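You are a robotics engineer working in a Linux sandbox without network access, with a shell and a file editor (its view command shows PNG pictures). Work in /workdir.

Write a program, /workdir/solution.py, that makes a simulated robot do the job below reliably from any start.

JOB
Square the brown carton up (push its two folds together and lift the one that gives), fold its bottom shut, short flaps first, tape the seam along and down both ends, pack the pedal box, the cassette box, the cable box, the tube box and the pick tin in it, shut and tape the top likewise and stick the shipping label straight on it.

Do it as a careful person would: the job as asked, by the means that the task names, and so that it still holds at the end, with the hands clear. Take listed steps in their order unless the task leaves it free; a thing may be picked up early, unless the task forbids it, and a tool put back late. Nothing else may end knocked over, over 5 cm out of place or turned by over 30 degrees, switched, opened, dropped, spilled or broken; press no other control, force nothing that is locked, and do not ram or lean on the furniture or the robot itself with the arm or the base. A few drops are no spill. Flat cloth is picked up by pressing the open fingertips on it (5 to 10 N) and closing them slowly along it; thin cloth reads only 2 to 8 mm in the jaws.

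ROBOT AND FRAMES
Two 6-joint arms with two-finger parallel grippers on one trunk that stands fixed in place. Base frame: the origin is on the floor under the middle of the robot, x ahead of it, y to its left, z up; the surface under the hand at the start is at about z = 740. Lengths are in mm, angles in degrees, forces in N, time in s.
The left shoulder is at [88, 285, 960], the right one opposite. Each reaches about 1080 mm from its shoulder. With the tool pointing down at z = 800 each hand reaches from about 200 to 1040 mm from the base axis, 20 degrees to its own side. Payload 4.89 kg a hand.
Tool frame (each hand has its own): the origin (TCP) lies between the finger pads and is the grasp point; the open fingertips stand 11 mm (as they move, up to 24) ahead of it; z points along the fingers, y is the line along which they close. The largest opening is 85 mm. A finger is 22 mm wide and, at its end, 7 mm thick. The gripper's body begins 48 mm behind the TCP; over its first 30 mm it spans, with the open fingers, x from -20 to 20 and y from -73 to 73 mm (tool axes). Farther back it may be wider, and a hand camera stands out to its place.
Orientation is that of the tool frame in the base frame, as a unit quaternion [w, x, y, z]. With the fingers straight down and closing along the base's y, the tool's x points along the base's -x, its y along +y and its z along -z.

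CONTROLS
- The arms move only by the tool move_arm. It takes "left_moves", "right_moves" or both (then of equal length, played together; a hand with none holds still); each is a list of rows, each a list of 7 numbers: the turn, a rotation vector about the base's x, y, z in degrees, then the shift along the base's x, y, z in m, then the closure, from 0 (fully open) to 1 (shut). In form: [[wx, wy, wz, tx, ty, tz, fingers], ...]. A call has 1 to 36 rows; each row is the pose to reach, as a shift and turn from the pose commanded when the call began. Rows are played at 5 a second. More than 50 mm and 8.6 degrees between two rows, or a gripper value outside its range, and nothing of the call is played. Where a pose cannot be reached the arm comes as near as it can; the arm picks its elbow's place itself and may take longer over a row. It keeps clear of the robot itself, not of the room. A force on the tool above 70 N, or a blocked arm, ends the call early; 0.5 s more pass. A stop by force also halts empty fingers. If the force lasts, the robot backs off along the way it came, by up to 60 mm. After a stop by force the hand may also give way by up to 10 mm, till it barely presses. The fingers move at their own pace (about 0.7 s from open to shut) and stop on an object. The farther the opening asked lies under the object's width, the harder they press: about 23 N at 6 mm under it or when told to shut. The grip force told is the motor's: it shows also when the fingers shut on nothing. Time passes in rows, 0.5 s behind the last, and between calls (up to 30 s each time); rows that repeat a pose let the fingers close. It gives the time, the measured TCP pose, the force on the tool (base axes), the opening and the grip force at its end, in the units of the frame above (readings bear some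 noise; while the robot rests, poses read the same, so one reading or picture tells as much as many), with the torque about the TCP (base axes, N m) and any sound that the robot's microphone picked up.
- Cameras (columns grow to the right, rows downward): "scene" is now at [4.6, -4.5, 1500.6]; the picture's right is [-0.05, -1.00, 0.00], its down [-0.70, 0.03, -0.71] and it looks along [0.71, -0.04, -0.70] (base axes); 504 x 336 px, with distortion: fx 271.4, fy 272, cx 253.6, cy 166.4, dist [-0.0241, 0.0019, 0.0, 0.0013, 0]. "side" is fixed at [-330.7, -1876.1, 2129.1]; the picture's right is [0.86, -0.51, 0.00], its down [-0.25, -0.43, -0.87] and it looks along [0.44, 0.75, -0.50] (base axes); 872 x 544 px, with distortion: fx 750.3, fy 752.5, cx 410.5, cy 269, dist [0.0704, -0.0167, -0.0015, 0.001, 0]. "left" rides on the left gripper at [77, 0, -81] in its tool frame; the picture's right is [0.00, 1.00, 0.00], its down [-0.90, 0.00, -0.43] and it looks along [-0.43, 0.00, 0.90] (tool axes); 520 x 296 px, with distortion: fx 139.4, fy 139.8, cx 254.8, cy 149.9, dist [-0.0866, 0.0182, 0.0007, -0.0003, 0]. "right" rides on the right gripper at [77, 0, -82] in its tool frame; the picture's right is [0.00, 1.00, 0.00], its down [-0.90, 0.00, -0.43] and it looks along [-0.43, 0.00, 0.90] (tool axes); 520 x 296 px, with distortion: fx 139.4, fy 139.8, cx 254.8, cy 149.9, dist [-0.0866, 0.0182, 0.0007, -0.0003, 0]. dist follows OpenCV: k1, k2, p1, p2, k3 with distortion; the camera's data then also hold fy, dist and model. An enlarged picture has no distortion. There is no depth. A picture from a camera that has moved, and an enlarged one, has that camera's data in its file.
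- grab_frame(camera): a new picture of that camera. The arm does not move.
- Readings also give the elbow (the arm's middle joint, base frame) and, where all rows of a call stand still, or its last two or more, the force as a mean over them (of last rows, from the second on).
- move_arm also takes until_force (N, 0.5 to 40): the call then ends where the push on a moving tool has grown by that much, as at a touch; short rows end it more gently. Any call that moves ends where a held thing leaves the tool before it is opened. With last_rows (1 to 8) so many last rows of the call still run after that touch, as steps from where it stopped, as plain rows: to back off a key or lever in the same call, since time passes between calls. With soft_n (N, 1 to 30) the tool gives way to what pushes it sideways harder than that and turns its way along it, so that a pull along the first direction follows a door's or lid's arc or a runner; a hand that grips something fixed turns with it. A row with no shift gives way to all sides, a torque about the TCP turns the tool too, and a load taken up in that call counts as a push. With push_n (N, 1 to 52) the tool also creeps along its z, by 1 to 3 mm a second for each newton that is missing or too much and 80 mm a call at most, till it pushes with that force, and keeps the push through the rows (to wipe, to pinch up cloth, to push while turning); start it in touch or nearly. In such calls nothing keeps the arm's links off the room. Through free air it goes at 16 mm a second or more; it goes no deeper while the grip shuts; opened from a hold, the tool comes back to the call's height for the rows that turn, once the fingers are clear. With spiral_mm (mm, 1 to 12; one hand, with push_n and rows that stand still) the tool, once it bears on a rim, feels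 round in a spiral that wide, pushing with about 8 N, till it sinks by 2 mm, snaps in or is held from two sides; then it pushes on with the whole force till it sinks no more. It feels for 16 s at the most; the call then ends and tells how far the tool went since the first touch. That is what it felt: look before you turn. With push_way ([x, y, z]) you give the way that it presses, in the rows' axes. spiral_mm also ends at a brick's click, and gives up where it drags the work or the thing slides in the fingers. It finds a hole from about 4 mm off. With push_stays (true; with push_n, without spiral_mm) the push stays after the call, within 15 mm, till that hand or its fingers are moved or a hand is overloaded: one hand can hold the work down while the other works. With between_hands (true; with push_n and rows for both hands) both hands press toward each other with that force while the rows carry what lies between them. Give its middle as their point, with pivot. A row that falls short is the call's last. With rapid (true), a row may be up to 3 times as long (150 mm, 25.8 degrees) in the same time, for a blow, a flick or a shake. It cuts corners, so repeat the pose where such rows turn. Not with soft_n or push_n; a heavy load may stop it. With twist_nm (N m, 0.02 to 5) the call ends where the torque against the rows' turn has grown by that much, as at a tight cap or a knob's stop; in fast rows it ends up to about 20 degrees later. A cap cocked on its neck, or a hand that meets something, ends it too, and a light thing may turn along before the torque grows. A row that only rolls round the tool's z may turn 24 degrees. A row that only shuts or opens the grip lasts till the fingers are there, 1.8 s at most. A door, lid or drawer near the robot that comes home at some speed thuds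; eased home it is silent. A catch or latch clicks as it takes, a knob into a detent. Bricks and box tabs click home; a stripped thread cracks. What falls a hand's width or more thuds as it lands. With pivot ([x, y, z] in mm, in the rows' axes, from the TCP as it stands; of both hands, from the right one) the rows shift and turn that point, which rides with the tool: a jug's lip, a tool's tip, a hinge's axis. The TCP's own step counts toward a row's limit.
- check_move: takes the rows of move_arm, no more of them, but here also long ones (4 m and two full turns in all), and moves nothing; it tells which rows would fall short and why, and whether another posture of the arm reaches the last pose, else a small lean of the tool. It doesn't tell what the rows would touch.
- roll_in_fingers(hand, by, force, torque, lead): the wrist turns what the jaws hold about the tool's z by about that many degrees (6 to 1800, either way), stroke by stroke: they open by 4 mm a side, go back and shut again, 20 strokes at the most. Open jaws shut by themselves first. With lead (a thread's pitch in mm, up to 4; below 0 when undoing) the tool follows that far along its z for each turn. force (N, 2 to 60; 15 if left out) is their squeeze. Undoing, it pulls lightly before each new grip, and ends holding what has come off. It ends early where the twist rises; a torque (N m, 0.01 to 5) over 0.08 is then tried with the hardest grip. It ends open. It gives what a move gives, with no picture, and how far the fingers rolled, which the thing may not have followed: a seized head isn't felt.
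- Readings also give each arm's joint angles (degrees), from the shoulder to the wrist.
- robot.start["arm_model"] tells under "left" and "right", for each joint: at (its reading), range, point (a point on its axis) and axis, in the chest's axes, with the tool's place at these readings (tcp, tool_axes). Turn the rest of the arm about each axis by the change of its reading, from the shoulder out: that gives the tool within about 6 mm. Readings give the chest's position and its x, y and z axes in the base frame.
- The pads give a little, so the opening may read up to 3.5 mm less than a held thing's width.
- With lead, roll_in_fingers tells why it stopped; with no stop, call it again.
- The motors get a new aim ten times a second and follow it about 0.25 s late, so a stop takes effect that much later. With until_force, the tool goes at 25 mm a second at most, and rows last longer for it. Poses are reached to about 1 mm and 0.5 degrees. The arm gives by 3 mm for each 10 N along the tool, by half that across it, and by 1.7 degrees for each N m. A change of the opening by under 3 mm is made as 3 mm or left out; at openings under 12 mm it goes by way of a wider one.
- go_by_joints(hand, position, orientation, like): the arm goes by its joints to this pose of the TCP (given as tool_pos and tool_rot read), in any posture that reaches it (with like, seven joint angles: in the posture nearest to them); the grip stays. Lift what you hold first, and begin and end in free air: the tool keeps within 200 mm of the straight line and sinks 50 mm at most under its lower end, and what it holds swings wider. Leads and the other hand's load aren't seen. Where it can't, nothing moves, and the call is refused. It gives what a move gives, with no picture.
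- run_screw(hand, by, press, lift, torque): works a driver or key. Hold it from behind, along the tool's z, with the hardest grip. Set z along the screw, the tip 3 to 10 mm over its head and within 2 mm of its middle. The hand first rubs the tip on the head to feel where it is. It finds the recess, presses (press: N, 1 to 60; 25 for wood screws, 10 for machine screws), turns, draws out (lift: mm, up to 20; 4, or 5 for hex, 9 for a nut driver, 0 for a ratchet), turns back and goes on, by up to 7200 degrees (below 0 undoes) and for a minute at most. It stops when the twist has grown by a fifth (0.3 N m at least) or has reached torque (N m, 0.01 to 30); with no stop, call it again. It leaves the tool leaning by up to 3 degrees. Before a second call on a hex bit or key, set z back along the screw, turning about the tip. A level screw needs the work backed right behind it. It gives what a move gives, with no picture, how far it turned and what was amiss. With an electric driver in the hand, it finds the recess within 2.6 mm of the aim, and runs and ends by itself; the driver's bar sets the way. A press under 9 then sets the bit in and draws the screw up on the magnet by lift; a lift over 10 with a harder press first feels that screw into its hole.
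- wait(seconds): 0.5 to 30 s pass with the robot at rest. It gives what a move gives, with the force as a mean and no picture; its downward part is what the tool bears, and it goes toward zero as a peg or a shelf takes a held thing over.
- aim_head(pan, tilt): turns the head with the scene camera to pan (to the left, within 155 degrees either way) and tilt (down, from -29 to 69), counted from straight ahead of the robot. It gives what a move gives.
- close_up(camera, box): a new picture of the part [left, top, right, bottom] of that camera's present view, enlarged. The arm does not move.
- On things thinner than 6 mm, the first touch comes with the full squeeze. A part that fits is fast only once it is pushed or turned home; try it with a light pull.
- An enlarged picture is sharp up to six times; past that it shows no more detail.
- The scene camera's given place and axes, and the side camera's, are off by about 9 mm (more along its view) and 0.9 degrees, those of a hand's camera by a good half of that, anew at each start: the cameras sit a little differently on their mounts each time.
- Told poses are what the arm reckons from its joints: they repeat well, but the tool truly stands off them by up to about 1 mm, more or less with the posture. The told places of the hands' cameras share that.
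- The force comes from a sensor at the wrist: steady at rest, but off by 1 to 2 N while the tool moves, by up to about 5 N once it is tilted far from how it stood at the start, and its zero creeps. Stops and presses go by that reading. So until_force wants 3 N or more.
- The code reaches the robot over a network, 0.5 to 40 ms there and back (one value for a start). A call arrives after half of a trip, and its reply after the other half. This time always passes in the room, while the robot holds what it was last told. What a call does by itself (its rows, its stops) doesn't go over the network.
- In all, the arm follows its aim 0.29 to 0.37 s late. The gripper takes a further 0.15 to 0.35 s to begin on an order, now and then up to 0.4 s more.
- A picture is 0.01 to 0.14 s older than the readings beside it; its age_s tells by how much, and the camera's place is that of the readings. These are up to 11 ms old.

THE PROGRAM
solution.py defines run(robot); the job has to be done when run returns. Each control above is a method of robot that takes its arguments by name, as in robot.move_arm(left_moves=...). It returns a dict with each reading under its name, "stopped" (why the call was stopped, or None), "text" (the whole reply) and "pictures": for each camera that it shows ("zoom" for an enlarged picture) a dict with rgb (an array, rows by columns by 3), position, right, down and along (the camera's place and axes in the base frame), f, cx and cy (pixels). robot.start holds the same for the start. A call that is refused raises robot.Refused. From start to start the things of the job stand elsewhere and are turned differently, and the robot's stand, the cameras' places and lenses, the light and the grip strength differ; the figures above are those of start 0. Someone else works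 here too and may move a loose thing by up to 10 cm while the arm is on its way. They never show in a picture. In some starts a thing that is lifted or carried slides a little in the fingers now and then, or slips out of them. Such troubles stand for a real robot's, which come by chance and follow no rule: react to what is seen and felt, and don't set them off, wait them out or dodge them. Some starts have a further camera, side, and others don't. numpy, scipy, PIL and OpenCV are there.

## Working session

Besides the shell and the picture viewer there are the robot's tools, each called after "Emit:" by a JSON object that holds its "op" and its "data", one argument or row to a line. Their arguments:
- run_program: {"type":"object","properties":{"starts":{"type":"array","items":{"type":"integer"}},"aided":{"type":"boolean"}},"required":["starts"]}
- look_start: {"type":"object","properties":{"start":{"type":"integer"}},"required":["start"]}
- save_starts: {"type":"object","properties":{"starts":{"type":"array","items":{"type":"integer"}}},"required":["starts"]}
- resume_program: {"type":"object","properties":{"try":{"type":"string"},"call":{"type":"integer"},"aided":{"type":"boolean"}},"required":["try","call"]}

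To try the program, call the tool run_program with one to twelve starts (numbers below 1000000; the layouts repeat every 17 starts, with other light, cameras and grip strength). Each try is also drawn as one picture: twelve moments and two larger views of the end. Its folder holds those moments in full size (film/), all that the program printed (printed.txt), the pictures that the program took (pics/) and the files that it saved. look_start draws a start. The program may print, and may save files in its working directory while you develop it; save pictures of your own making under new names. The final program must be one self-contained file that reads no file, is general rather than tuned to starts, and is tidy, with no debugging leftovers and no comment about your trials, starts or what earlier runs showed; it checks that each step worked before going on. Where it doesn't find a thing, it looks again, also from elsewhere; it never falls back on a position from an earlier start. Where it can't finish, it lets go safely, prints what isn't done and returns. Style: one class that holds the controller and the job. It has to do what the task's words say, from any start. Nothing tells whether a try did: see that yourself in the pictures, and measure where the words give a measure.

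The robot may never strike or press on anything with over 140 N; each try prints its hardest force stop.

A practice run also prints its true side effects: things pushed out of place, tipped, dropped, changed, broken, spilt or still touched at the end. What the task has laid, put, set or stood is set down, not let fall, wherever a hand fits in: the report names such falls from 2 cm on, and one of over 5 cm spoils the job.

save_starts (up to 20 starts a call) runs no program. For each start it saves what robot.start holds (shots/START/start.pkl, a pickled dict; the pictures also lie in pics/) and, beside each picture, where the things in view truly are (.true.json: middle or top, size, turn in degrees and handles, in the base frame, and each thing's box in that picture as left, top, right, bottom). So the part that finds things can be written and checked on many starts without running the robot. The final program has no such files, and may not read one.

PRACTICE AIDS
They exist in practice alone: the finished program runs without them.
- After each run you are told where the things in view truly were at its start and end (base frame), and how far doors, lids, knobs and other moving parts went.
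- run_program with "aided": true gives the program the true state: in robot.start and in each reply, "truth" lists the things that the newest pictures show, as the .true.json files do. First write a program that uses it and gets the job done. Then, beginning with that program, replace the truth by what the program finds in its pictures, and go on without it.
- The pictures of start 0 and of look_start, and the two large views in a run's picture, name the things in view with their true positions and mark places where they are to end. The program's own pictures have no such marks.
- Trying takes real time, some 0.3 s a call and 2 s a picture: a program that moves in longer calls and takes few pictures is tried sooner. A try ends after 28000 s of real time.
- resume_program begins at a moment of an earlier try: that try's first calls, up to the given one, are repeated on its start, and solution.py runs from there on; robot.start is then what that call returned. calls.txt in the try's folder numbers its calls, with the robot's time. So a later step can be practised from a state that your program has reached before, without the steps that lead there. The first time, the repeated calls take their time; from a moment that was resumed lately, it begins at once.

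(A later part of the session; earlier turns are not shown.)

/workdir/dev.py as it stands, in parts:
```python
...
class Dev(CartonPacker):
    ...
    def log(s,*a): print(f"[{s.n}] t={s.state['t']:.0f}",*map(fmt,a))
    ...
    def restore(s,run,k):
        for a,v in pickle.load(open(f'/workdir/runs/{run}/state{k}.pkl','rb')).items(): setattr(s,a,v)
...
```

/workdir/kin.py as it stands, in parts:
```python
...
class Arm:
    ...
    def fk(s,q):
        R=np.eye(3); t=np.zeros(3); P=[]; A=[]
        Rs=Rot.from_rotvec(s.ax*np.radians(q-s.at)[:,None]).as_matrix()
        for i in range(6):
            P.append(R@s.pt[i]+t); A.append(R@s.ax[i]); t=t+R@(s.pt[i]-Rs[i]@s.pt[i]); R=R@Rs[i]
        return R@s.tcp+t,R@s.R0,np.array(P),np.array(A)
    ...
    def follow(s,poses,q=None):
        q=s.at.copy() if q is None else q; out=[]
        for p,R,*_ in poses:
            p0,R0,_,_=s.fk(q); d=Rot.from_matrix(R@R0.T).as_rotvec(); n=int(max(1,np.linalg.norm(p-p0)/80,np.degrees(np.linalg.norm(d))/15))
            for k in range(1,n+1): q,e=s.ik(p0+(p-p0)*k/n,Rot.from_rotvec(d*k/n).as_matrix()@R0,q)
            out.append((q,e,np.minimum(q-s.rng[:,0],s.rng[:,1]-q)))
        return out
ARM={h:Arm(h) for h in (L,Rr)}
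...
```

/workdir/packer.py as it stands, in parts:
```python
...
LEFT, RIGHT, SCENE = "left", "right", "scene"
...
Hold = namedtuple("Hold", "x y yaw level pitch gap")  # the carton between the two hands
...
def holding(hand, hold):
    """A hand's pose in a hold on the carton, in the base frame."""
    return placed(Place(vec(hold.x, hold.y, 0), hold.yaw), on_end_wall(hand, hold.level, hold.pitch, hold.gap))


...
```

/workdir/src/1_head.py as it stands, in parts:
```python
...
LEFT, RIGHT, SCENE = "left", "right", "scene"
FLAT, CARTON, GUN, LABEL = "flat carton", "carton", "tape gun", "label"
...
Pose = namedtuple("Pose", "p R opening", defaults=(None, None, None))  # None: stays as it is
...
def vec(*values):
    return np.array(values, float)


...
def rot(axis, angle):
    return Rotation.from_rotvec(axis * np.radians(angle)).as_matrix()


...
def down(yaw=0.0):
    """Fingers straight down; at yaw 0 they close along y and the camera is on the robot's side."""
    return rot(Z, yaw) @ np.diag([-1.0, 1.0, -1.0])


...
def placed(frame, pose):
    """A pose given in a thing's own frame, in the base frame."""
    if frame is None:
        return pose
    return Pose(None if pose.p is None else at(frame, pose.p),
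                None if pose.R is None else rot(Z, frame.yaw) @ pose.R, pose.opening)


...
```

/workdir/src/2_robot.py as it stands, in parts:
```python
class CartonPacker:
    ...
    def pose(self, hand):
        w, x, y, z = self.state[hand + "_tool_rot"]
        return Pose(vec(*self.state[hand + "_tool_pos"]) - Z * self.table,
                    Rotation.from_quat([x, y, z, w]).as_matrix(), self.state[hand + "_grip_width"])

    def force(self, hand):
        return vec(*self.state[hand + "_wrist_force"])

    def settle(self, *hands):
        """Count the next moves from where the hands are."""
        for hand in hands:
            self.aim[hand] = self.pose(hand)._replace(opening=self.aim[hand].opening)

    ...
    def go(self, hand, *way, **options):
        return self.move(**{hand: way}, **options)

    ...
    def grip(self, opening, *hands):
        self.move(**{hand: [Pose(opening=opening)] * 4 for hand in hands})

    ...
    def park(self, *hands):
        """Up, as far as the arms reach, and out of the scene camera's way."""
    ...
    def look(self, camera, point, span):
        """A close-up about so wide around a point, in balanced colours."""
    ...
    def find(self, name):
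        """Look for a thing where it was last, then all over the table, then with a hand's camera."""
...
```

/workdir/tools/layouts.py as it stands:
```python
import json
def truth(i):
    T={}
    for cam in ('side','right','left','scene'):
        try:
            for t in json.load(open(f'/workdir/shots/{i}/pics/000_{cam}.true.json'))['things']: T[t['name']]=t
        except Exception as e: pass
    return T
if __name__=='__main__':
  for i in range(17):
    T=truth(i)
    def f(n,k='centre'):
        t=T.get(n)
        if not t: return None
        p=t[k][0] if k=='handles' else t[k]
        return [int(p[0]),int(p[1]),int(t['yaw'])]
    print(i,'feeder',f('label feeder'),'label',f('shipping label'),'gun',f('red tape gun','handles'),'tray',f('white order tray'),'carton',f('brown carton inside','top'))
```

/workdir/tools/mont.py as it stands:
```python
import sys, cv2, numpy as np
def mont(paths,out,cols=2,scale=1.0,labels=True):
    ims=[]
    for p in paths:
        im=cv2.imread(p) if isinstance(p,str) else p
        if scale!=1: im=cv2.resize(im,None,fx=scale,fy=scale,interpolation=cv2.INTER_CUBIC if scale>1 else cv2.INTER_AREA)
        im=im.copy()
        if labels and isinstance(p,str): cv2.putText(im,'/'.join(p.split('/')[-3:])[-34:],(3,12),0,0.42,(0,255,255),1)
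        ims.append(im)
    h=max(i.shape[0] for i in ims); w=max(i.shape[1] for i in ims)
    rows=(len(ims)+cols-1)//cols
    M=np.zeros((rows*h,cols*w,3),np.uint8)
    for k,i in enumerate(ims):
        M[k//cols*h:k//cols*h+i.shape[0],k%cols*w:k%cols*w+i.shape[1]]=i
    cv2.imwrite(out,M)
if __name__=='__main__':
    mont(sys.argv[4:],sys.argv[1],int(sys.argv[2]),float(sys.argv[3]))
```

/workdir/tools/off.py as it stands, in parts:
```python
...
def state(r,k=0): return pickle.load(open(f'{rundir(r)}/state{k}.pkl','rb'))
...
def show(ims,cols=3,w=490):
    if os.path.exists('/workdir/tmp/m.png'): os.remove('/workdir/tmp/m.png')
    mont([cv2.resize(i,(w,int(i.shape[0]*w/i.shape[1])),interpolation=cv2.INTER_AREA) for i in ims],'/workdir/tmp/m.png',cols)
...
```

```bash
cd /workdir && cat kin.py && cat tools/dry.py | head -80 && grep -h "DONE 2" runs/072_start*/notes.txt
```

```text
from lib import *
M=pickle.load(open('/workdir/shots/0/start.pkl','rb'))['arm_model']; J=[0,1,3,4,5,6]
class Arm:
    def __init__(s,h):
        m=M[h]; s.at=V(*m['at'])[J]; s.rng=np.array(m['range'])[J]; s.pt=np.array(m['point'])[J]+Z*960; s.ax=np.array([unit(m['axis'][j]) for j in J])
        s.tcp=V(*m['tcp'])+Z*960; s.R0=np.array(m['tool_axes']).T
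    def fk(s,q):
        R=np.eye(3); t=np.zeros(3); P=[]; A=[]
        Rs=Rot.from_rotvec(s.ax*np.radians(q-s.at)[:,None]).as_matrix()
        for i in range(6):
            P.append(R@s.pt[i]+t); A.append(R@s.ax[i]); t=t+R@(s.pt[i]-Rs[i]@s.pt[i]); R=R@Rs[i]
        return R@s.tcp+t,R@s.R0,np.array(P),np.array(A)
    def ik(s,p,R,q):
        q=V(*q)
        for it in range(40):
            p0,R0,P,A=s.fk(q); e=np.r_[(p-p0)/300,Rot.from_matrix(R@R0.T).as_rotvec()]
            if np.linalg.norm(e)<1e-3: break
            Jm=np.vstack([np.cross(A,p0-P).T/300,A.T]); d=np.linalg.solve(Jm.T@Jm+1e-4*np.eye(6),Jm.T@e)
            q=q+np.degrees(d*min(1,0.3/np.abs(d).max()))
        return q,np.linalg.norm(e)*300
    def follow(s,poses,q=None):
        q=s.at.copy() if q is None else q; out=[]
        for p,R,*_ in poses:
            p0,R0,_,_=s.fk(q); d=Rot.from_matrix(R@R0.T).as_rotvec(); n=int(max(1,np.linalg.norm(p-p0)/80,np.degrees(np.linalg.norm(d))/15))
            for k in range(1,n+1): q,e=s.ik(p0+(p-p0)*k/n,Rot.from_rotvec(d*k/n).as_matrix()@R0,q)
            out.append((q,e,np.minimum(q-s.rng[:,0],s.rng[:,1]-q)))
        return out
ARM={h:Arm(h) for h in (L,Rr)}
def show(h,poses,q=None,tag=''):
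    for (q,e,m),po in zip(ARM[h].follow(poses,q),poses):
        P=ARM[h].fk(q)[2]
        print(tag,h[0],po[0].round(0),'q',q.round(0),f'err {e:.0f} margin {m.min():.0f}(j{m.argmin()+1})','w1',P[3].round(0),'w2',P[4].round(0),'w3',P[5].round(0))
    return q
class Fake:
    """kinematics-only stand-in for the robot"""
    Refused=Exception; gapmin=15
    def __init__(s,poses=None):
        s.q={h:ARM[h].at.copy() for h in ARM}; s.pose={h:ARM[h].fk(s.q[h])[:2] for h in ARM}; s.t=0; s.n=0; s.g={L:0,Rr:0}
        for h,ps in (poses or {}).items(): s.q[h]=ARM[h].follow(ps)[-1][0]; s.pose[h]=ps[-1][:2]
        s.start=s.reply()
    def reply(s):
        r=dict(t=round(s.t,1),stopped=None,text='',pictures={'zoom':None})
        for h in ARM: r.update({h+'_tool_pos':list(s.pose[h][0]),h+'_tool_rot':R2q(s.pose[h][1]),h+'_wrist_force':[0,0,0],h+'_wrist_torque':[0,0,0],h+'_grip_width':85*(1-s.g[h]),h+'_grip_force':0,h+'_joint angles':list(np.insert(s.q[h],2,0))})
        return r
    def move_arm(s,**a):
        s.n+=1; o=f'call {s.n}'; trace={L:[],Rr:[]}
        for h in ARM:
            rows=a.get(h+'_moves')
            if not rows: continue
            p0,R0=s.pose[h]; lo=np.full(6,999.); err=0; low=999
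            for r in rows:
                p=p0+V(*r[3:6])*1000; R=Rot.from_rotvec(np.radians(r[:3])).as_matrix()@R0
                s.q[h],e=ARM[h].ik(p,R,s.q[h]); err=max(err,e); s.q[h][2]=max(s.q[h][2],3)
                lo=np.minimum(lo,np.minimum(s.q[h]-ARM[h].rng[:,0],ARM[h].rng[:,1]-s.q[h])); low=min(low,ARM[h].fk(s.q[h])[2][3:,2].min())
                lo[4]=min(lo[4],abs(s.q[h][4])); trace[h].append(s.q[h].copy())
            s.pose[h]=p,R; s.g[h]=rows[-1][6]; n=len(rows)
            if lo.min()<20 or err>1 or low<830: o+=f' | {h[0]} j{lo.argmin()+1} margin {lo.min():.0f} err {err:.0f} low {low:.0f} at {p.round()}'
        s.t+=n/5+.5
        if trace[L] or trace[Rr]:
            m=min(gap(caps(L,trace[L][i] if trace[L] else s.q[L]),caps(Rr,trace[Rr][i] if trace[Rr] else s.q[Rr]))+(i,) for i in range(n))
            big=min(gap(caps(L,trace[L][i] if trace[L] else s.q[L])[:3],caps(Rr,trace[Rr][i] if trace[Rr] else s.q[Rr]))[0] for i in range(n))
            if m[0]<s.gapmin or big<45: o+=f' | gap {m[0]:.0f} parts {m[1:]} arm {big:.0f}'
        if '|' in o: print('   FAKE',o)
        return s.reply()
    def wait(s,**a): return s.reply()
    def close_up(s,**a): return s.reply()
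def fake(poses=None):
    import collections
    b=B(Fake(poses)); b.T=collections.defaultdict(lambda:dict(now=90,stamp=-99,top=[0,0,0])); b.zoom_at=lambda *a,**k:None; b.carton=lambda *a:None; b.st=lambda t='',*a:print(t); return b
def caps(h,q):
    p,R,P,A=ARM[h].fk(q); e1=P[2]+A[2]*np.dot(P[1]-P[2],A[2]); z=R[:,2]; w3=p-z*242; w=unit(w3-P[4]); v=unit(P[4]-P[3])
    return [(P[1],e1,55),(e1,P[2],58),(P[2],P[3],42),(P[3]-v*15,P[4],42),(P[4]-w*15,w3,42),(w3-z*15,p-z*100,42),(p-z*60+R[:,1]*48,p-z*60-R[:,1]*48,22),(p-z*40,p+z*12,14),(p+R@V(80,0,-100),p+R@V(40,0,-120),18)]
def segd(a,b,c,d):
    t=np.linspace(0,1,9)[:,None]; P=a+(b-a)*t; u=d-c; s=np.clip((P-c)@u/(u@u+1e-9),0,1)
    return np.linalg.norm(P-(c+s[:,None]*u),axis=1).min()
def gap(A,Bc): return min((segd(a,b,c,d)-r-s,i,j) for i,(a,b,r) in enumerate(A) for j,(c,d,s) in enumerate(Bc))
import sys,io,contextlib,traceback; sys.path[:0]=['/workdir','/workdir/tools']
import kin, packer
from packer import *
from layouts import truth
np.set_printoptions(precision=0,suppress=True,linewidth=200)
packer.spot_box=lambda v,n,*a: Found(n,1); packer.tape_cover=lambda *a:1; packer.hub_offset=lambda *a: np.zeros(4); packer.spot_block=lambda *a: Found(Place(vec(0,0,0),140),1); packer.coloured=lambda *a: np.ones((30,30),bool)
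packer.spot_in_space=lambda *a: None
import warnings; warnings.simplefilter('ignore')
def gun_gap(gun,pts):
    l=(pts-gun.p)@rot(Z,gun.yaw); r=np.hypot(*(l[:,:2]-GUN_HUB[:2]).T)-53; z=np.abs(l[:,2])-29
    return min((np.hypot(r.clip(0),z.clip(0))+np.maximum(r,z).clip(None,0)).min(),*(gap_to(Box(vec(*c),np.eye(3),b),l).min() for c,b in(((8,0,0),(135,20,32)),((205,-15,0),(80,60,56)))))
class Fk(kin.Fake):
    stage=''; Refused=KeyError
    def __init__(s): s.bad={}; super().__init__()
    def reply(s):
        r=super().reply(); r['text']='heard: snap'; return r
    def flag(s,k,v):
        k=(s.stage,k); s.bad[k]=min(s.bad.get(k,999),round(v))
    def trace(s,h,rows):
        p0,R0=s.pose[h]; q=s.q[h].copy(); out=[]; A=kin.ARM[h]
        for r in rows:
            p=p0+vec(*r[3:6])*1000; R=turned(r[:3])@R0; q,e,m=A.follow([(p,R)],q)[0]; q[2]=max(q[2],3); out.append((q.copy(),e,m))
            if p[2]<960: s.room(h,p-Z*740,R,85*(1-r[6]))
        return out,(p,R)
    def room(s,h,p,R,op):
        d=s.d; pts=p+hand_outline(round(op/5)*5)@R.T; gaps={}
        if not(h==RIGHT and s.fn&{'turn_gun','take_gun','run_tape','put_back'}): gaps['gun']=gun_gap(d.places[GUN],pts)
        if 'take_label' not in s.fn: L=d.places[LABEL]; gaps['feeder']=gap_to(Box(L.p-Z*37,rot(Z,L.yaw),(165,120,76)),pts).min()
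        for it in ITEMS:
            if it.name not in d.boxes and it.name!=d.now: P=d.places[it.name]; gaps[it.name]=gap_to(Box(P.p,rot(Z,P.yaw),it.size),pts).min()
        for k,v in gaps.items():
            if v<10: s.flag(h[0]+' '+k,v)
    def move_arm(s,**a):
        tr={}; fn=[f.name for f in traceback.extract_stack() if f.filename.endswith('packer.py') and f.name not in('move','send','go','call','<lambda>','grip','approach','carry')]; s.stage='/'.join(fn[-2:]); s.fn=set(fn)
        for h in SIDE:
            rows=a.get(h+'_moves')
            if not rows: continue
            tr[h],s.pose[h]=s.trace(h,rows); n=len(rows); s.q[h]=tr[h][-1][0]; s.g[h]=max(rows[-1][6],0)
            for q,e,m in tr[h]:
                if e>1: s.flag(h[0]+' reach',-e)
                if m.min()<2.5: s.flag(f'{h[0]} j{m.argmin()+1}',m.min())
                if abs(q[4])<12 or abs(q[4])>168: s.flag(h[0]+' sing',min(abs(q[4]),180-abs(q[4])))
                low=kin.ARM[h].fk(q)[2][3:,2].min()
                if low<822: s.flag(h[0]+' low',low)
        for i in range(0,n,2):
            C=[kin.caps(h,tr[h][i][0] if h in tr else s.q[h]) for h in SIDE]
            big=min(kin.gap(C[0][:3],C[1])[0],kin.gap(C[0],C[1][:3])[0])
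            if big<35: s.flag('armgap',big)
            g=kin.gap(*C)[0]
            if g<0: s.flag('gap',g)
        s.t+=n/5+.5; return s.reply()
    def aim_head(s,**a): return s.reply()
class Dry(CartonPacker):
    now=None
    def __init__(s,i):
        super().__init__(Fk()); T=s.T=truth(i); s.i=i; s.robot.d=s
        for it in ITEMS: t=T.get(it.name) or T['pedal box']; s.places[it.name]=Place(vec(*t['centre'])-Z*740,t['yaw'])
        t=T['brown carton inside']; s.places[FLAT]=Place(vec(*t['top'][:2],0)+rot(Z,t['yaw']+90)@vec(45,-75,0),wrap(t['yaw']+90))
        t=T.get('red tape gun',dict(handles=[[717,-412,769]],yaw=0)); s.places[GUN]=Place(vec(*t['handles'][0])-Z*740,t['yaw'])
        t=T.get('shipping label',dict(centre=[857,-545,815],yaw=-90)); s.places[LABEL]=Place(vec(*t['centre'])-Z*740,wrap(t['yaw']+90,180))
    def find(s,n): s.places[n]=s.places[n]._replace(yaw=wrap(s.places[n].yaw)); return s.places[n]
    def glance(s,n,*a): return None if n==LABEL and s.aim[RIGHT].opening==0 else s.places[n]
    def hold_seam(s,u): pass
    def attempt(s,step,*a,**k): return step(*a)
    def bear(s,*a): return 0
    def survey(s): s.park(LEFT,RIGHT)
    def pick(s,item): s.now=item.name; return super().pick(item)
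    def squeeze(s): return 9 if s.hold.gap<114 else 0
    def look(s,*a): return View(np.zeros((30,30,3),np.float32),vec(0,0,700),np.eye(3),100,vec(0,0))
    def pose(s,h):
        p=super().pose(h); return p._replace(opening=p.opening+8 if h==LEFT else 20)
    def map_table(s):
        gun,label=s.places[GUN],s.places[LABEL]; discs=[(at(gun,(x,0,0)),14) for x in range(-55,80,15)]+[(at(gun,GUN_HUB),55),(at(gun,GUN_ROLLER),20),(label.p,85)]
        v=View(np.zeros((1000,1000,3)),vec(730,0,10000),np.diag([1.,-1,-1]),10000,vec(500,500)); t=s.T.get('white order tray') or dict(centre=np.mean([s.places[i.name].p for i in ITEMS],0),yaw=s.places['pedal box'].yaw,size=[240,300,12])
        tall=silhouette(v,[at(s.places[it.name],block(it.size)) for it in ITEMS]); tray=silhouette(v,[at(Place(vec(*t['centre'][:2],0),t['yaw']),block(t['size']))])
        return room_around(v,tall|tray,discs),room_around(v,tall,discs),[548,536,602,550,430,428,492,476,592,592,546,578,586,606,546,602,586][s.i]
def dry(i):
    o=io.StringIO()
    with contextlib.redirect_stdout(o):
        d=Dry(i)
[123] t=161 DONE 2 fold the bottom shut real 217 (wall 88.9)
[138] t=190 DONE 2 fold the bottom shut real 266 (wall 88.8)
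[135] t=184 DONE 2 fold the bottom shut real 256 (wall 88.4)
[124] t=165 DONE 2 fold the bottom shut real 233 (wall 88.8)
[122] t=156 DONE 2 fold the bottom shut real 216 (wall 88.3)
[122] t=157 DONE 2 fold the bottom shut real 219 (wall 87.6)
```

```bash
cd /workdir && cat > tmp/k1.py <<'EOF'
import sys; sys.path[:0]=['/workdir','/workdir/tools']
import kin
from packer import *
np.set_printoptions(precision=0,suppress=True,linewidth=200)
for h in (LEFT,RIGHT):
  for pitch,level,x in ((-60,78,692),(-50,78,692),(-45,78,692),(30,157,705),(40,157,705),(45,157,705),(45,157,680)):
    poses=[holding(h,Hold(x,31 if h==LEFT else -15,0,level,p,115)) for p in np.linspace(0,pitch,7)]
    poses=[(p.p+Z*740,p.R) for p in poses]
    q,e,m=kin.ARM[h].follow(poses)[-1]; P=kin.ARM[h].fk(q)[2]-Z*740
    print(h,pitch,q,round(e),'w1',P[3],'w2',P[4],'w3',P[5], 'wrist',poses[-1][0]-Z*740-poses[-1][1][:,2]*242)
EOF
python3 tmp/k1.py; cut -c1-100 runs/076_start55/calls.txt | sed -n 75,105p | tr '\n' ';'; ls runs/076_start55/film; python3 - <<'EOF'
import sys; sys.path[:0]=['/workdir','/workdir/tools']
from layouts import truth
for i in range(17):
    T=truth(i); print(i,[(k[:5],[round(v) for v in T[k]['centre'][:2]]) for k in ('pedal box','cassette box','cable box','tube box','red tape gun','shipping label') if k in T])
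EOF
```

```text
left -60 [  0.  51. 119. 230.  60. -90.] 0 w1 [458. 410.  98.] w2 [457. 283.  98.] w3 [582. 232. 142.] wrist [507. 282. 185.]
left -50 [  0.  46. 119. 215.  60. -90.] 0 w1 [465. 410. 139.] w2 [464. 283. 139.] w3 [594. 232. 160.] wrist [528. 282. 215.]
left -45 [  0.  43. 119. 207.  60. -90.] 0 w1 [471. 410. 158.] w2 [470. 283. 158.] w3 [602. 232. 168.] wrist [541. 282. 229.]
left 30 [  0.  44.  65.  80.  60. -90.] 0 w1 [726. 410. 392.] w2 [725. 283. 392.] w3 [769. 232. 267.] wrist [812. 282. 342.]
left 40 [  0.  51.  55.  66.  60. -90.] 0 w1 [766. 410. 385.] w2 [766. 283. 385.] w3 [787. 232. 254.] wrist [842. 282. 321.]
left 45 [  0.  54.  49.  58.  60. -90.] 0 w1 [786. 410. 379.] w2 [785. 283. 379.] w3 [795. 232. 247.] wrist [856. 282. 308.]
left 45 [  0.  50.  57.  62.  60. -90.] 0 w1 [761. 410. 379.] w2 [760. 283. 379.] w3 [770. 232. 247.] wrist [831. 282. 308.]
right -60 [  3.  52. 118. 230.  62. -89.] 0 w1 [ 464. -395.   98.] w2 [ 458. -268.   98.] w3 [ 582. -216.  142.] wrist [ 507. -266.  185.]
right -50 [  2.  46. 118. 215.  62. -88.] 0 w1 [ 471. -396.  138.] w2 [ 465. -269.  138.] w3 [ 595. -216.  160.] wrist [ 528. -266.  215.]
right -45 [  2.  43. 118. 207.  62. -88.] 0 w1 [ 477. -396.  157.] w2 [ 471. -269.  157.] w3 [ 602. -216.  168.] wrist [ 541. -266.  229.]
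right 30 [  2.  45.  65.  80.  59. -88.] 0 w1 [ 728. -395.  391.] w2 [ 725. -269.  391.] w3 [ 769. -216.  267.] wrist [ 812. -266.  342.]
right 40 [  1.  51.  54.  66.  59. -89.] 0 w1 [ 768. -395.  384.] w2 [ 765. -268.  384.] w3 [ 787. -216.  254.] wrist [ 842. -266.  321.]
right 45 [  1.  55.  48.  59.  59. -89.] 0 w1 [ 788. -395.  378.] w2 [ 785. -268.  378.] w3 [ 795. -216.  247.] wrist [ 856. -266.  308.]
right 45 [  1.  50.  56.  62.  59. -89.] 0 w1 [ 763. -395.  378.] w2 [ 760. -268.  378.] w3 [ 770. -216.  247.] wrist [ 831. -266.  308.]
75 61.8 s move_arm;76 61.9 s close_up;77 66.1 s move_arm;78 66.2 s close_up;79 67.8 s move_arm;80 69.0 s move_arm;81 70.1 s move_arm;82 71.2 s move_arm;83 72.3 s move_arm;84 73.4 s move_arm;85 74.6 s move_arm;86 78.7 s move_arm;87 78.7 s close_up;88 82.2 s move_arm;89 82.2 s close_up;90 83.7 s move_arm;91 85.2 s move_arm;92 90.2 s move_arm;93 91.5 s move_arm;94 95.8 s move_arm;95 96.8 s move_arm;96 98.5 s move_arm;97 100.1 s move_arm;98 102.0 s move_arm;99 103.1 s move_arm;100 107.4 s move_arm;101 107.5 s close_up;102 107.5 s close_up;103 107.6 s close_up;104 107.7 s close_up;105 107.7 s close_up;00_0s.png
01_14s.png
02_34s.png
03_48s.png
04_68s.png
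05_84s.png
06_107s.png
07_129s.png
08_154s.png
09_185s.png
10_218s.png
11_248s.png
0 [('pedal', [830, 388]), ('casse', [740, 383]), ('cable', [645, 387]), ('tube ', [807, 275]), ('red t', [756, -267]), ('shipp', [735, -451])]
1 [('pedal', [873, 433]), ('casse', [783, 434]), ('cable', [688, 445]), ('tube ', [842, 322]), ('red t', [754, -297]), ('shipp', [843, -477])]
2 [('pedal', [907, 403]), ('casse', [819, 421]), ('cable', [728, 450]), ('tube ', [855, 299]), ('red t', [786, -229]), ('shipp', [805, -429])]
3 [('pedal', [839, 334]), ('casse', [749, 335]), ('cable', [654, 346]), ('tube ', [808, 222]), ('red t', [739, -324]), ('shipp', [872, -531])]
4 [('pedal', [507, 300]), ('casse', [596, 286]), ('cable', [688, 262]), ('tube ', [554, 406]), ('red t', [652, -394]), ('shipp', [645, -586])]
5 [('pedal', [720, 401]), ('casse', [631, 388]), ('cable', [535, 383]), ('tube ', [707, 286]), ('red t', [649, -335]), ('shipp', [686, -529])]
6 [('pedal', [823, 439]), ('casse', [733, 435]), ('cable', [637, 440]), ('tube ', [798, 326]), ('red t', [682, -308]), ('shipp', [697, -521])]
7 [('pedal', [796, 305]), ('casse', [706, 309]), ('cable', [612, 323]), ('tube ', [761, 194]), ('red t', [668, -316]), ('shipp', [786, -491])]
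8 [('pedal', [934, 326]), ('casse', [848, 353]), ('cable', [761, 392]), ('tube ', [871, 228]), ('red t', [784, -366]), ('shipp', [787, -559])]
9 [('pedal', [681, 445]), ('casse', [771, 442]), ('cable', [865, 428]), ('tube ', [715, 556]), ('red t', [786, -184]), ('shipp', [838, -374])]
10 [('pedal', [840, 415]), ('casse', [750, 418]), ('cable', [656, 432]), ('tube ', [806, 304]), ('red t', [754, -241]), ('shipp', [764, -434])]
11 [('pedal', [713, 258]), ('casse', [803, 259]), ('cable', [898, 250]), ('tube ', [742, 370]), ('red t', [791, -371]), ('shipp', [916, -549])]
12 [('pedal', [871, 372]), ('casse', [781, 371]), ('cable', [686, 381]), ('tube ', [842, 260]), ('red t', [767, -276]), ('shipp', [812, -489])]
13 [('pedal', [737, 405]), ('casse', [745, 315]), ('cable', [743, 220]), ('tube ', [851, 385]), ('shipp', [857, -545])]
14 [('pedal', [793, 567]), ('casse', [703, 563]), ('cable', [608, 568]), ('tube ', [769, 454]), ('red t', [721, -242]), ('shipp', [747, -445])]
15 [('pedal', [911, 396]), ('casse', [822, 391]), ('cable', [726, 395]), ('tube ', [888, 283]), ('red t', [787, -268]), ('shipp', [790, -488])]
16 [('pedal', [912, 374]), ('casse', [827, 403]), ('cable', [740, 444]), ('tube ', [846, 278]), ('red t', [802, -316]), ('shipp', [881, -488])]
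```

```bash
cd /workdir
cat > solution.py <<'EOF'
import sys; sys.path.insert(0,'/workdir')
from dev import *
def run(robot):
    s=Dev(robot); s.restore('072_start46',2); s.settle(RIGHT)
    g=s.find(GUN); s.log('gun',g,s.T['red tape gun'])
    def up(z,x=-40): return placed(g,Pose(vec(x,0,2+z),down()))
    s.go(RIGHT,up(230)._replace(opening=45),up(60),Pose())
    f0=s.force(RIGHT); t0=vec(*s.state['right_wrist_torque'])
    s.go(RIGHT,up(0),step=20,until_force=8); s.grip(8,RIGHT)
    s.log('grip',s.pose(RIGHT).opening,s.state['right_grip_force'])
    for z in (20,60,120,180,240,300):
        s.go(RIGHT,up(z),Pose(),Pose(),step=15)
        s.look(SCENE,g.p+vec(80,0,100),600)
        t=s.T['red tape gun']
        s.log(z,s.force(RIGHT)-f0,1000*(vec(*s.state['right_wrist_torque'])-t0),t['centre'],t['tilt'],t['yaw'])
    for pitch in (-30,-60,-80,0,30,60):
        s.go(RIGHT,Pose(up(320).p,rot(Z,g.yaw)@rot(Y,pitch)@down()),Pose(),Pose(),turn=6)
        s.look(SCENE,g.p+vec(0,0,200),600)
        t=s.T['red tape gun']
        s.log('pitch',pitch,s.force(RIGHT)-f0,1000*(vec(*s.state['right_wrist_torque'])-t0),t['centre'],t['tilt'],t['yaw'],t['handles'])
EOF
```

```text
(no output)
```

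Emit:
{"op": "resume_program", "data": {
  "try": "072_start46",
  "call": 135,
  "aided": true
}}

```text
start 46: the program crashed; ended at 187 s after 1 calls; force stops 0; side effects: wj carton back bottom is still touched; wj carton front bottom is still touched; picture: runs/077_start46/film.png
truly, at the start (base frame, mm): pedal box middle [871.0, 372.0, 764.0], turned -87.0 degrees; brown carton inside top [720.0, 40.0, 818.0], turned -68.0 degrees; cassette box middle [781.0, 372.0, 780.0], turned -92.0 degrees; cable box middle [686.0, 381.0, 759.0], turned -86.0 degrees; tube box middle [842.0, 260.0, 762.0], turned -2.0 degrees; pick tin middle [702.0, 266.0, 755.0], turned 4.0 degrees; shipping label middle [812.0, -489.0, 815.0], turned -110.0 degrees; white order tray middle [776.0, 332.0, 746.0], turned -90.0 degrees; brown carton left wall middle [749.0, 89.0, 748.0], turned to 2.0 degrees (shut 90.0, open 0.0); brown carton left bottom flap middle [670.0, 58.0, 748.0], turned to 0.0 degrees (shut 90.0, open 0.0); brown carton left top flap middle [828.0, 120.0, 748.0], turned to 0.0 degrees (shut 90.0, open 0.0); brown carton back bottom flap middle [734.0, -116.0, 751.0], turned to 0.0 degrees (shut 90.0, open 0.0); brown carton right bottom flap middle [750.0, -147.0, 744.0], turned to -0.0 degrees (shut 90.0, open 0.0); brown carton front bottom flap middle [679.0, 24.0, 742.0], turned to 0.0 degrees (shut 90.0, open 0.0); red tape gun middle [767.0, -276.0, 769.0], turned 6.0 degrees; brown carton back wall middle [817.0, -83.0, 751.0], turned to 178.0 degrees (shut 90.0, open 0.0)
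truly, at the end (base frame, mm): brown carton middle [667.0, -77.0, 866.0], turned -40.0 degrees; pedal box middle [871.0, 372.0, 764.0], turned -87.0 degrees; brown carton inside top [716.0, -18.0, 911.0], turned -40.0 degrees; cassette box middle [781.0, 372.0, 780.0], turned -92.0 degrees; cable box middle [686.0, 381.0, 759.0], turned -86.0 degrees; tube box middle [842.0, 260.0, 762.0], turned -2.0 degrees; pick tin middle [702.0, 266.0, 755.0], turned 4.0 degrees; shipping label middle [812.0, -489.0, 815.0], turned -110.0 degrees; brown carton left bottom flap middle [660.0, 27.0, 913.0], turned to 90.0 degrees (shut 90.0, open 0.0); brown carton back bottom flap middle [744.0, 9.0, 917.0], turned to 90.3 degrees (shut 90.0, open 0.0); brown carton front bottom flap middle [691.0, -48.0, 917.0], turned to 90.3 degrees (shut 90.0, open 0.0); brown carton left wall middle [631.0, 52.0, 866.0], turned to 88.4 degrees (shut 90.0, open 0.0); brown carton back wall middle [768.0, 38.0, 866.0], turned to 91.6 degrees (shut 90.0, open 0.0); brown carton right bottom flap middle [775.0, -66.0, 913.0], turned to 90.0 degrees (shut 90.0, open 0.0); brown carton left top flap middle [631.0, 52.0, 781.0], turned to 0.0 degrees (shut 90.0, open 0.0); brown carton back top flap middle [768.0, 38.0, 778.0], turned to 0.5 degrees (shut 90.0, open 0.0)
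truly, parts that move: brown carton left wall turns from 90 (shut) to 0 (open) degrees: 2 at the start, 2 to 92 on the way, 88.4 at the end; brown carton left bottom flap turns from 90 (shut) to 0 (open) degrees: 0 at the start, 0 to 99.1 on the way, 90 at the end; brown carton left top flap turns from 90 (shut) to 0 (open) degrees: 0 at the start, 0 to 0 on the way, 0 at the end; brown carton back bottom flap turns from 90 (shut) to 0 (open) degrees: 0 at the start, 0 to 90.3 on the way, 90.3 at the end; brown carton right bottom flap turns from 90 (shut) to 0 (open) degrees: -0 at the start, -0 to 97.4 on the way, 90 at the end; brown carton front bottom flap turns from 90 (shut) to 0 (open) degrees: 0 at the start, 0 to 90.3 on the way, 90.3 at the end; brown carton back wall turns from 90 (shut) to 0 (open) degrees: 178 at the start, 88 to 178 on the way, 91.6 at the end; brown carton back top flap turns from 90 (shut) to 0 (open) degrees: 0 at the start, -1 to 1.6 on the way, 0.5 at the end
Traceback (most recent call last):
  File "solution.py", line 5, in run
    g=s.find(GUN); s.log('gun',g,s.T['red tape gun'])
                                 ~~~^^^^^^^^^^^^^^^^
KeyError: 'red tape gun'
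```

```bash
cd /workdir && sed -i "s/s.settle(RIGHT)/s.settle(RIGHT); s.park(RIGHT); s.call('grab_frame',camera=SCENE)/" solution.py && sed -i "s/s.look(SCENE,g.p+vec(80,0,100),600)/s.look(SCENE,g.p+vec(80,0,100),600); s.call('grab_frame',camera=RIGHT)/" solution.py
```

```text
(no output)
```

Emit:
{"op": "resume_program", "data": {
  "try": "072_start46",
  "call": 135,
  "aided": true
}}

```text
start 46: the program crashed; ended at 191 s after 4 calls; force stops 0; side effects: wj carton back bottom is still touched; wj carton front bottom is still touched; picture: runs/078_start46/film.png
truly, at the start (base frame, mm): pedal box middle [871.0, 372.0, 764.0], turned -87.0 degrees; brown carton inside top [720.0, 40.0, 818.0], turned -68.0 degrees; cassette box middle [781.0, 372.0, 780.0], turned -92.0 degrees; cable box middle [686.0, 381.0, 759.0], turned -86.0 degrees; tube box middle [842.0, 260.0, 762.0], turned -2.0 degrees; pick tin middle [702.0, 266.0, 755.0], turned 4.0 degrees; shipping label middle [812.0, -489.0, 815.0], turned -110.0 degrees; white order tray middle [776.0, 332.0, 746.0], turned -90.0 degrees; brown carton left wall middle [749.0, 89.0, 748.0], turned to 2.0 degrees (shut 90.0, open 0.0); brown carton left bottom flap middle [670.0, 58.0, 748.0], turned to 0.0 degrees (shut 90.0, open 0.0); brown carton left top flap middle [828.0, 120.0, 748.0], turned to 0.0 degrees (shut 90.0, open 0.0); brown carton back bottom flap middle [734.0, -116.0, 751.0], turned to 0.0 degrees (shut 90.0, open 0.0); brown carton right bottom flap middle [750.0, -147.0, 744.0], turned to -0.0 degrees (shut 90.0, open 0.0); brown carton front bottom flap middle [679.0, 24.0, 742.0], turned to 0.0 degrees (shut 90.0, open 0.0); red tape gun middle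 [767.0, -276.0, 769.0], turned 6.0 degrees; brown carton back wall middle [817.0, -83.0, 751.0], turned to 178.0 degrees (shut 90.0, open 0.0)
truly, at the end (base frame, mm): brown carton middle [667.0, -77.0, 866.0], turned -40.0 degrees; pedal box middle [871.0, 372.0, 764.0], turned -87.0 degrees; brown carton inside top [716.0, -18.0, 911.0], turned -40.0 degrees; cassette box middle [781.0, 372.0, 780.0], turned -92.0 degrees; cable box middle [686.0, 381.0, 759.0], turned -86.0 degrees; tube box middle [842.0, 260.0, 762.0], turned -2.0 degrees; pick tin middle [702.0, 266.0, 755.0], turned 4.0 degrees; shipping label middle [812.0, -489.0, 815.0], turned -110.0 degrees; brown carton left bottom flap middle [660.0, 27.0, 913.0], turned to 90.0 degrees (shut 90.0, open 0.0); brown carton back bottom flap middle [744.0, 9.0, 917.0], turned to 90.3 degrees (shut 90.0, open 0.0); brown carton front bottom flap middle [691.0, -48.0, 917.0], turned to 90.3 degrees (shut 90.0, open 0.0); brown carton left wall middle [631.0, 52.0, 866.0], turned to 88.4 degrees (shut 90.0, open 0.0); brown carton back wall middle [768.0, 38.0, 866.0], turned to 91.6 degrees (shut 90.0, open 0.0); brown carton right bottom flap middle [775.0, -66.0, 913.0], turned to 90.0 degrees (shut 90.0, open 0.0); brown carton right wall middle [804.0, -91.0, 866.0], turned to 88.4 degrees (shut 90.0, open 0.0); brown carton left top flap middle [631.0, 52.0, 781.0], turned to 0.0 degrees (shut 90.0, open 0.0)
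truly, parts that move: brown carton left wall turns from 90 (shut) to 0 (open) degrees: 2 at the start, 2 to 88.4 on the way, 88.4 at the end; brown carton left bottom flap turns from 90 (shut) to 0 (open) degrees: 0 at the start, 0 to 90 on the way, 90 at the end; brown carton left top flap turns from 90 (shut) to 0 (open) degrees: 0 at the start, 0 to 0 on the way, 0 at the end; brown carton back bottom flap turns from 90 (shut) to 0 (open) degrees: 0 at the start, 0 to 90.3 on the way, 90.3 at the end; brown carton right bottom flap turns from 90 (shut) to 0 (open) degrees: -0 at the start, -0 to 90 on the way, 90 at the end; brown carton front bottom flap turns from 90 (shut) to 0 (open) degrees: 0 at the start, 0 to 90.3 on the way, 90.3 at the end; brown carton back wall turns from 90 (shut) to 0 (open) degrees: 178 at the start, 91.6 to 178 on the way, 91.6 at the end; brown carton right wall turns from 90 (shut) to 0 (open) degrees: 88.4 at the start, 88.4 to 88.4 on the way, 88.4 at the end
Traceback (most recent call last):
  File "solution.py", line 5, in run
    g=s.find(GUN); s.log('gun',g,s.T['red tape gun'])
                                 ~~~^^^^^^^^^^^^^^^^
KeyError: 'red tape gun'
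```

```bash
cd /workdir && cat > solution.py <<'EOF'
import sys; sys.path.insert(0,'/workdir')
from dev import *
def run(robot):
    s=Dev(robot); s.restore('072_start46',2); s.settle(RIGHT); s.park(RIGHT)
    def tr(p):
        s.T.pop('red tape gun',0); s.look(SCENE,p,250); t=s.T.get('red tape gun'); return t and (t['centre'],t['tilt'],t['yaw'],t['handles'])
    g=s.find(GUN); s.log('gun',g,tr(g.p+X*90),s.T.get('red tape gun'))
    def up(z,x=-40): return placed(g,Pose(vec(x,0,2+z),down()))
    s.go(RIGHT,up(230)._replace(opening=45),up(60),Pose())
    f0=s.force(RIGHT); t0=vec(*s.state['right_wrist_torque'])
    s.go(RIGHT,up(0),step=20,until_force=8); s.grip(8,RIGHT)
    s.log('grip',s.pose(RIGHT).opening,s.state['right_grip_force'])
    for z in (20,60,120,180,240,300):
        s.go(RIGHT,up(z),Pose(),Pose(),step=15)
        s.log(z,s.force(RIGHT)-f0,1000*(vec(*s.state['right_wrist_torque'])-t0),tr(g.p+vec(80,0,z/2)))
    for pitch in (-30,-60,-80,0,30,60):
        s.go(RIGHT,Pose(up(320).p,rot(Z,g.yaw)@rot(Y,pitch)@down()),Pose(),Pose(),turn=6)
        s.log('pitch',pitch,s.force(RIGHT)-f0,1000*(vec(*s.state['right_wrist_torque'])-t0),tr(g.p+vec(0,0,220)))
EOF
```

```text
(no output)
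```

Emit:
{"op": "resume_program", "data": {
  "try": "072_start46",
  "call": 135,
  "aided": true
}}

```text
start 46: the program ran to its end; ended at 226 s after 33 calls; force stops 0; side effects: wj gun on the floor; wj carton back bottom is still touched; wj carton front bottom is still touched; picture: runs/079_start46/film.png
truly, at the start (base frame, mm): pedal box middle [871.0, 372.0, 764.0], turned -87.0 degrees; brown carton inside top [720.0, 40.0, 818.0], turned -68.0 degrees; cassette box middle [781.0, 372.0, 780.0], turned -92.0 degrees; cable box middle [686.0, 381.0, 759.0], turned -86.0 degrees; tube box middle [842.0, 260.0, 762.0], turned -2.0 degrees; pick tin middle [702.0, 266.0, 755.0], turned 4.0 degrees; shipping label middle [812.0, -489.0, 815.0], turned -110.0 degrees; white order tray middle [776.0, 332.0, 746.0], turned -90.0 degrees; brown carton left wall middle [749.0, 89.0, 748.0], turned to 2.0 degrees (shut 90.0, open 0.0); brown carton left bottom flap middle [670.0, 58.0, 748.0], turned to 0.0 degrees (shut 90.0, open 0.0); brown carton left top flap middle [828.0, 120.0, 748.0], turned to 0.0 degrees (shut 90.0, open 0.0); brown carton back bottom flap middle [734.0, -116.0, 751.0], turned to 0.0 degrees (shut 90.0, open 0.0); brown carton right bottom flap middle [750.0, -147.0, 744.0], turned to -0.0 degrees (shut 90.0, open 0.0); brown carton front bottom flap middle [679.0, 24.0, 742.0], turned to 0.0 degrees (shut 90.0, open 0.0); red tape gun middle [767.0, -276.0, 769.0], turned 6.0 degrees; brown carton back wall middle [817.0, -83.0, 751.0], turned to 178.0 degrees (shut 90.0, open 0.0)
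truly, at the end (base frame, mm): brown carton middle [668.0, -77.0, 866.0], turned -40.0 degrees; pedal box middle [871.0, 372.0, 764.0], turned -87.0 degrees; brown carton inside top [716.0, -18.0, 911.0], turned -40.0 degrees; cassette box middle [781.0, 372.0, 780.0], turned -92.0 degrees; cable box middle [686.0, 381.0, 759.0], turned -86.0 degrees; tube box middle [842.0, 260.0, 762.0], turned -2.0 degrees; pick tin middle [702.0, 266.0, 755.0], turned 4.0 degrees; shipping label middle [812.0, -489.0, 815.0], turned -110.0 degrees; brown carton left bottom flap middle [661.0, 27.0, 913.0], turned to 90.0 degrees (shut 90.0, open 0.0); brown carton back bottom flap middle [744.0, 10.0, 917.0], turned to 90.3 degrees (shut 90.0, open 0.0); brown carton front bottom flap middle [692.0, -47.0, 917.0], turned to 90.3 degrees (shut 90.0, open 0.0); brown carton left wall middle [632.0, 53.0, 866.0], turned to 88.4 degrees (shut 90.0, open 0.0); brown carton back wall middle [769.0, 39.0, 866.0], turned to 91.6 degrees (shut 90.0, open 0.0); brown carton right wall middle [804.0, -90.0, 866.0], turned to 88.4 degrees (shut 90.0, open 0.0); brown carton left top flap middle [632.0, 53.0, 781.0], turned to 0.0 degrees (shut 90.0, open 0.0); brown carton front top flap middle [668.0, -76.0, 778.0], turned to 2.0 degrees (shut 90.0, open 0.0)
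truly, parts that move: brown carton left wall turns from 90 (shut) to 0 (open) degrees: 2 at the start, 2 to 88.4 on the way, 88.4 at the end; brown carton left bottom flap turns from 90 (shut) to 0 (open) degrees: 0 at the start, 0 to 90 on the way, 90 at the end; brown carton left top flap turns from 90 (shut) to 0 (open) degrees: 0 at the start, 0 to 0 on the way, 0 at the end; brown carton back bottom flap turns from 90 (shut) to 0 (open) degrees: 0 at the start, 0 to 90.3 on the way, 90.3 at the end; brown carton right bottom flap turns from 90 (shut) to 0 (open) degrees: -0 at the start, -0 to 90 on the way, 90 at the end; brown carton front bottom flap turns from 90 (shut) to 0 (open) degrees: 0 at the start, 0 to 90.3 on the way, 90.3 at the end; brown carton back wall turns from 90 (shut) to 0 (open) degrees: 178 at the start, 91.6 to 178 on the way, 91.6 at the end; brown carton right wall turns from 90 (shut) to 0 (open) degrees: 88.4 at the start, 88.4 to 88.4 on the way, 88.4 at the end
[4] t=191 gun (677,-302,6.7) None None
[7] t=199 grip 22.1 23.9
[9] t=200 20 [ 0.3 -0.3 -3.8] [-130.  250.  -10.] ((768.0 -274.0 779.0) 4 6.0 ((677.0 -302.0 786.0)))
[11] t=202 60 [ 0.5 -0.2 -3.9] [-130.  240.    0.] ((767.0 -275.0 800.0) 13 6.0 ((678.0 -302.0 820.0)))
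[13] t=204 120 [-0.4 -0.6 -2.8] [-150.  140.  -90.] ((762.0 -275.0 831.0) 26 6.0 ((680.0 -301.0 873.0)))
[15] t=206 180 [-0.8 -0.4 -2.2] [-40.  30.   0.] ((746.0 -277.0 860.0) 43 6.0 ((680.0 -301.0 924.0)))
[17] t=208 240 [ 0.3 -0.6 -3.1] [-60. 180. -20.] ((711.0 -281.0 886.0) 66 6.0 ((676.0 -302.0 971.0)))
[18] STOP stopped in row 5 (right hand): the held thing left the tool; the commanded pose is now the measured one
[18] t=210 heard: thud
[21] t=212 300 [ 0.  -0.4 -1. ] [ 50. -10. -30.] None
[23] t=214 pitch -30 [ 0.  -0.3 -1.1] [  30. -130.   30.] None
[25] t=216 pitch -60 [-1.3 -0.3 -1.4] [   0. -340.   80.] None
[27] t=218 pitch -80 [-1.5 -0.1 -2.2] [ -20. -450.   70.] None
[29] t=222 pitch 0 [ 0.5 -0.7 -0.6] [ 90.  80. -20.] None
[31] t=224 pitch 30 [ 0.  -0.3  0. ] [ 40.  20. -30.] None
[33] t=226 pitch 60 [ 0.4 -0.7  0.3] [  70.   30. -120.] None
```

```bash
cd /workdir; ls runs/079_start46/pics | head -20; python3 - <<'EOF'
import sys; sys.path[:0]=['/workdir/tools']
from off import *
fs=sorted(glob.glob('/workdir/runs/079_start46/pics/*.png'))
ims=[cv2.imread(f) for f in fs]
show(ims[-14:-6],4,370)
EOF
```

```text
162_zoom.json
162_zoom.png
165_zoom.json
165_zoom.png
166_zoom.json
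166_zoom.png
172_zoom.json
172_zoom.png
174_zoom.json
174_zoom.png
176_zoom.json
176_zoom.png
178_zoom.json
178_zoom.png
181_zoom.json
181_zoom.png
185_zoom.json
185_zoom.png
187_zoom.json
187_zoom.png
```

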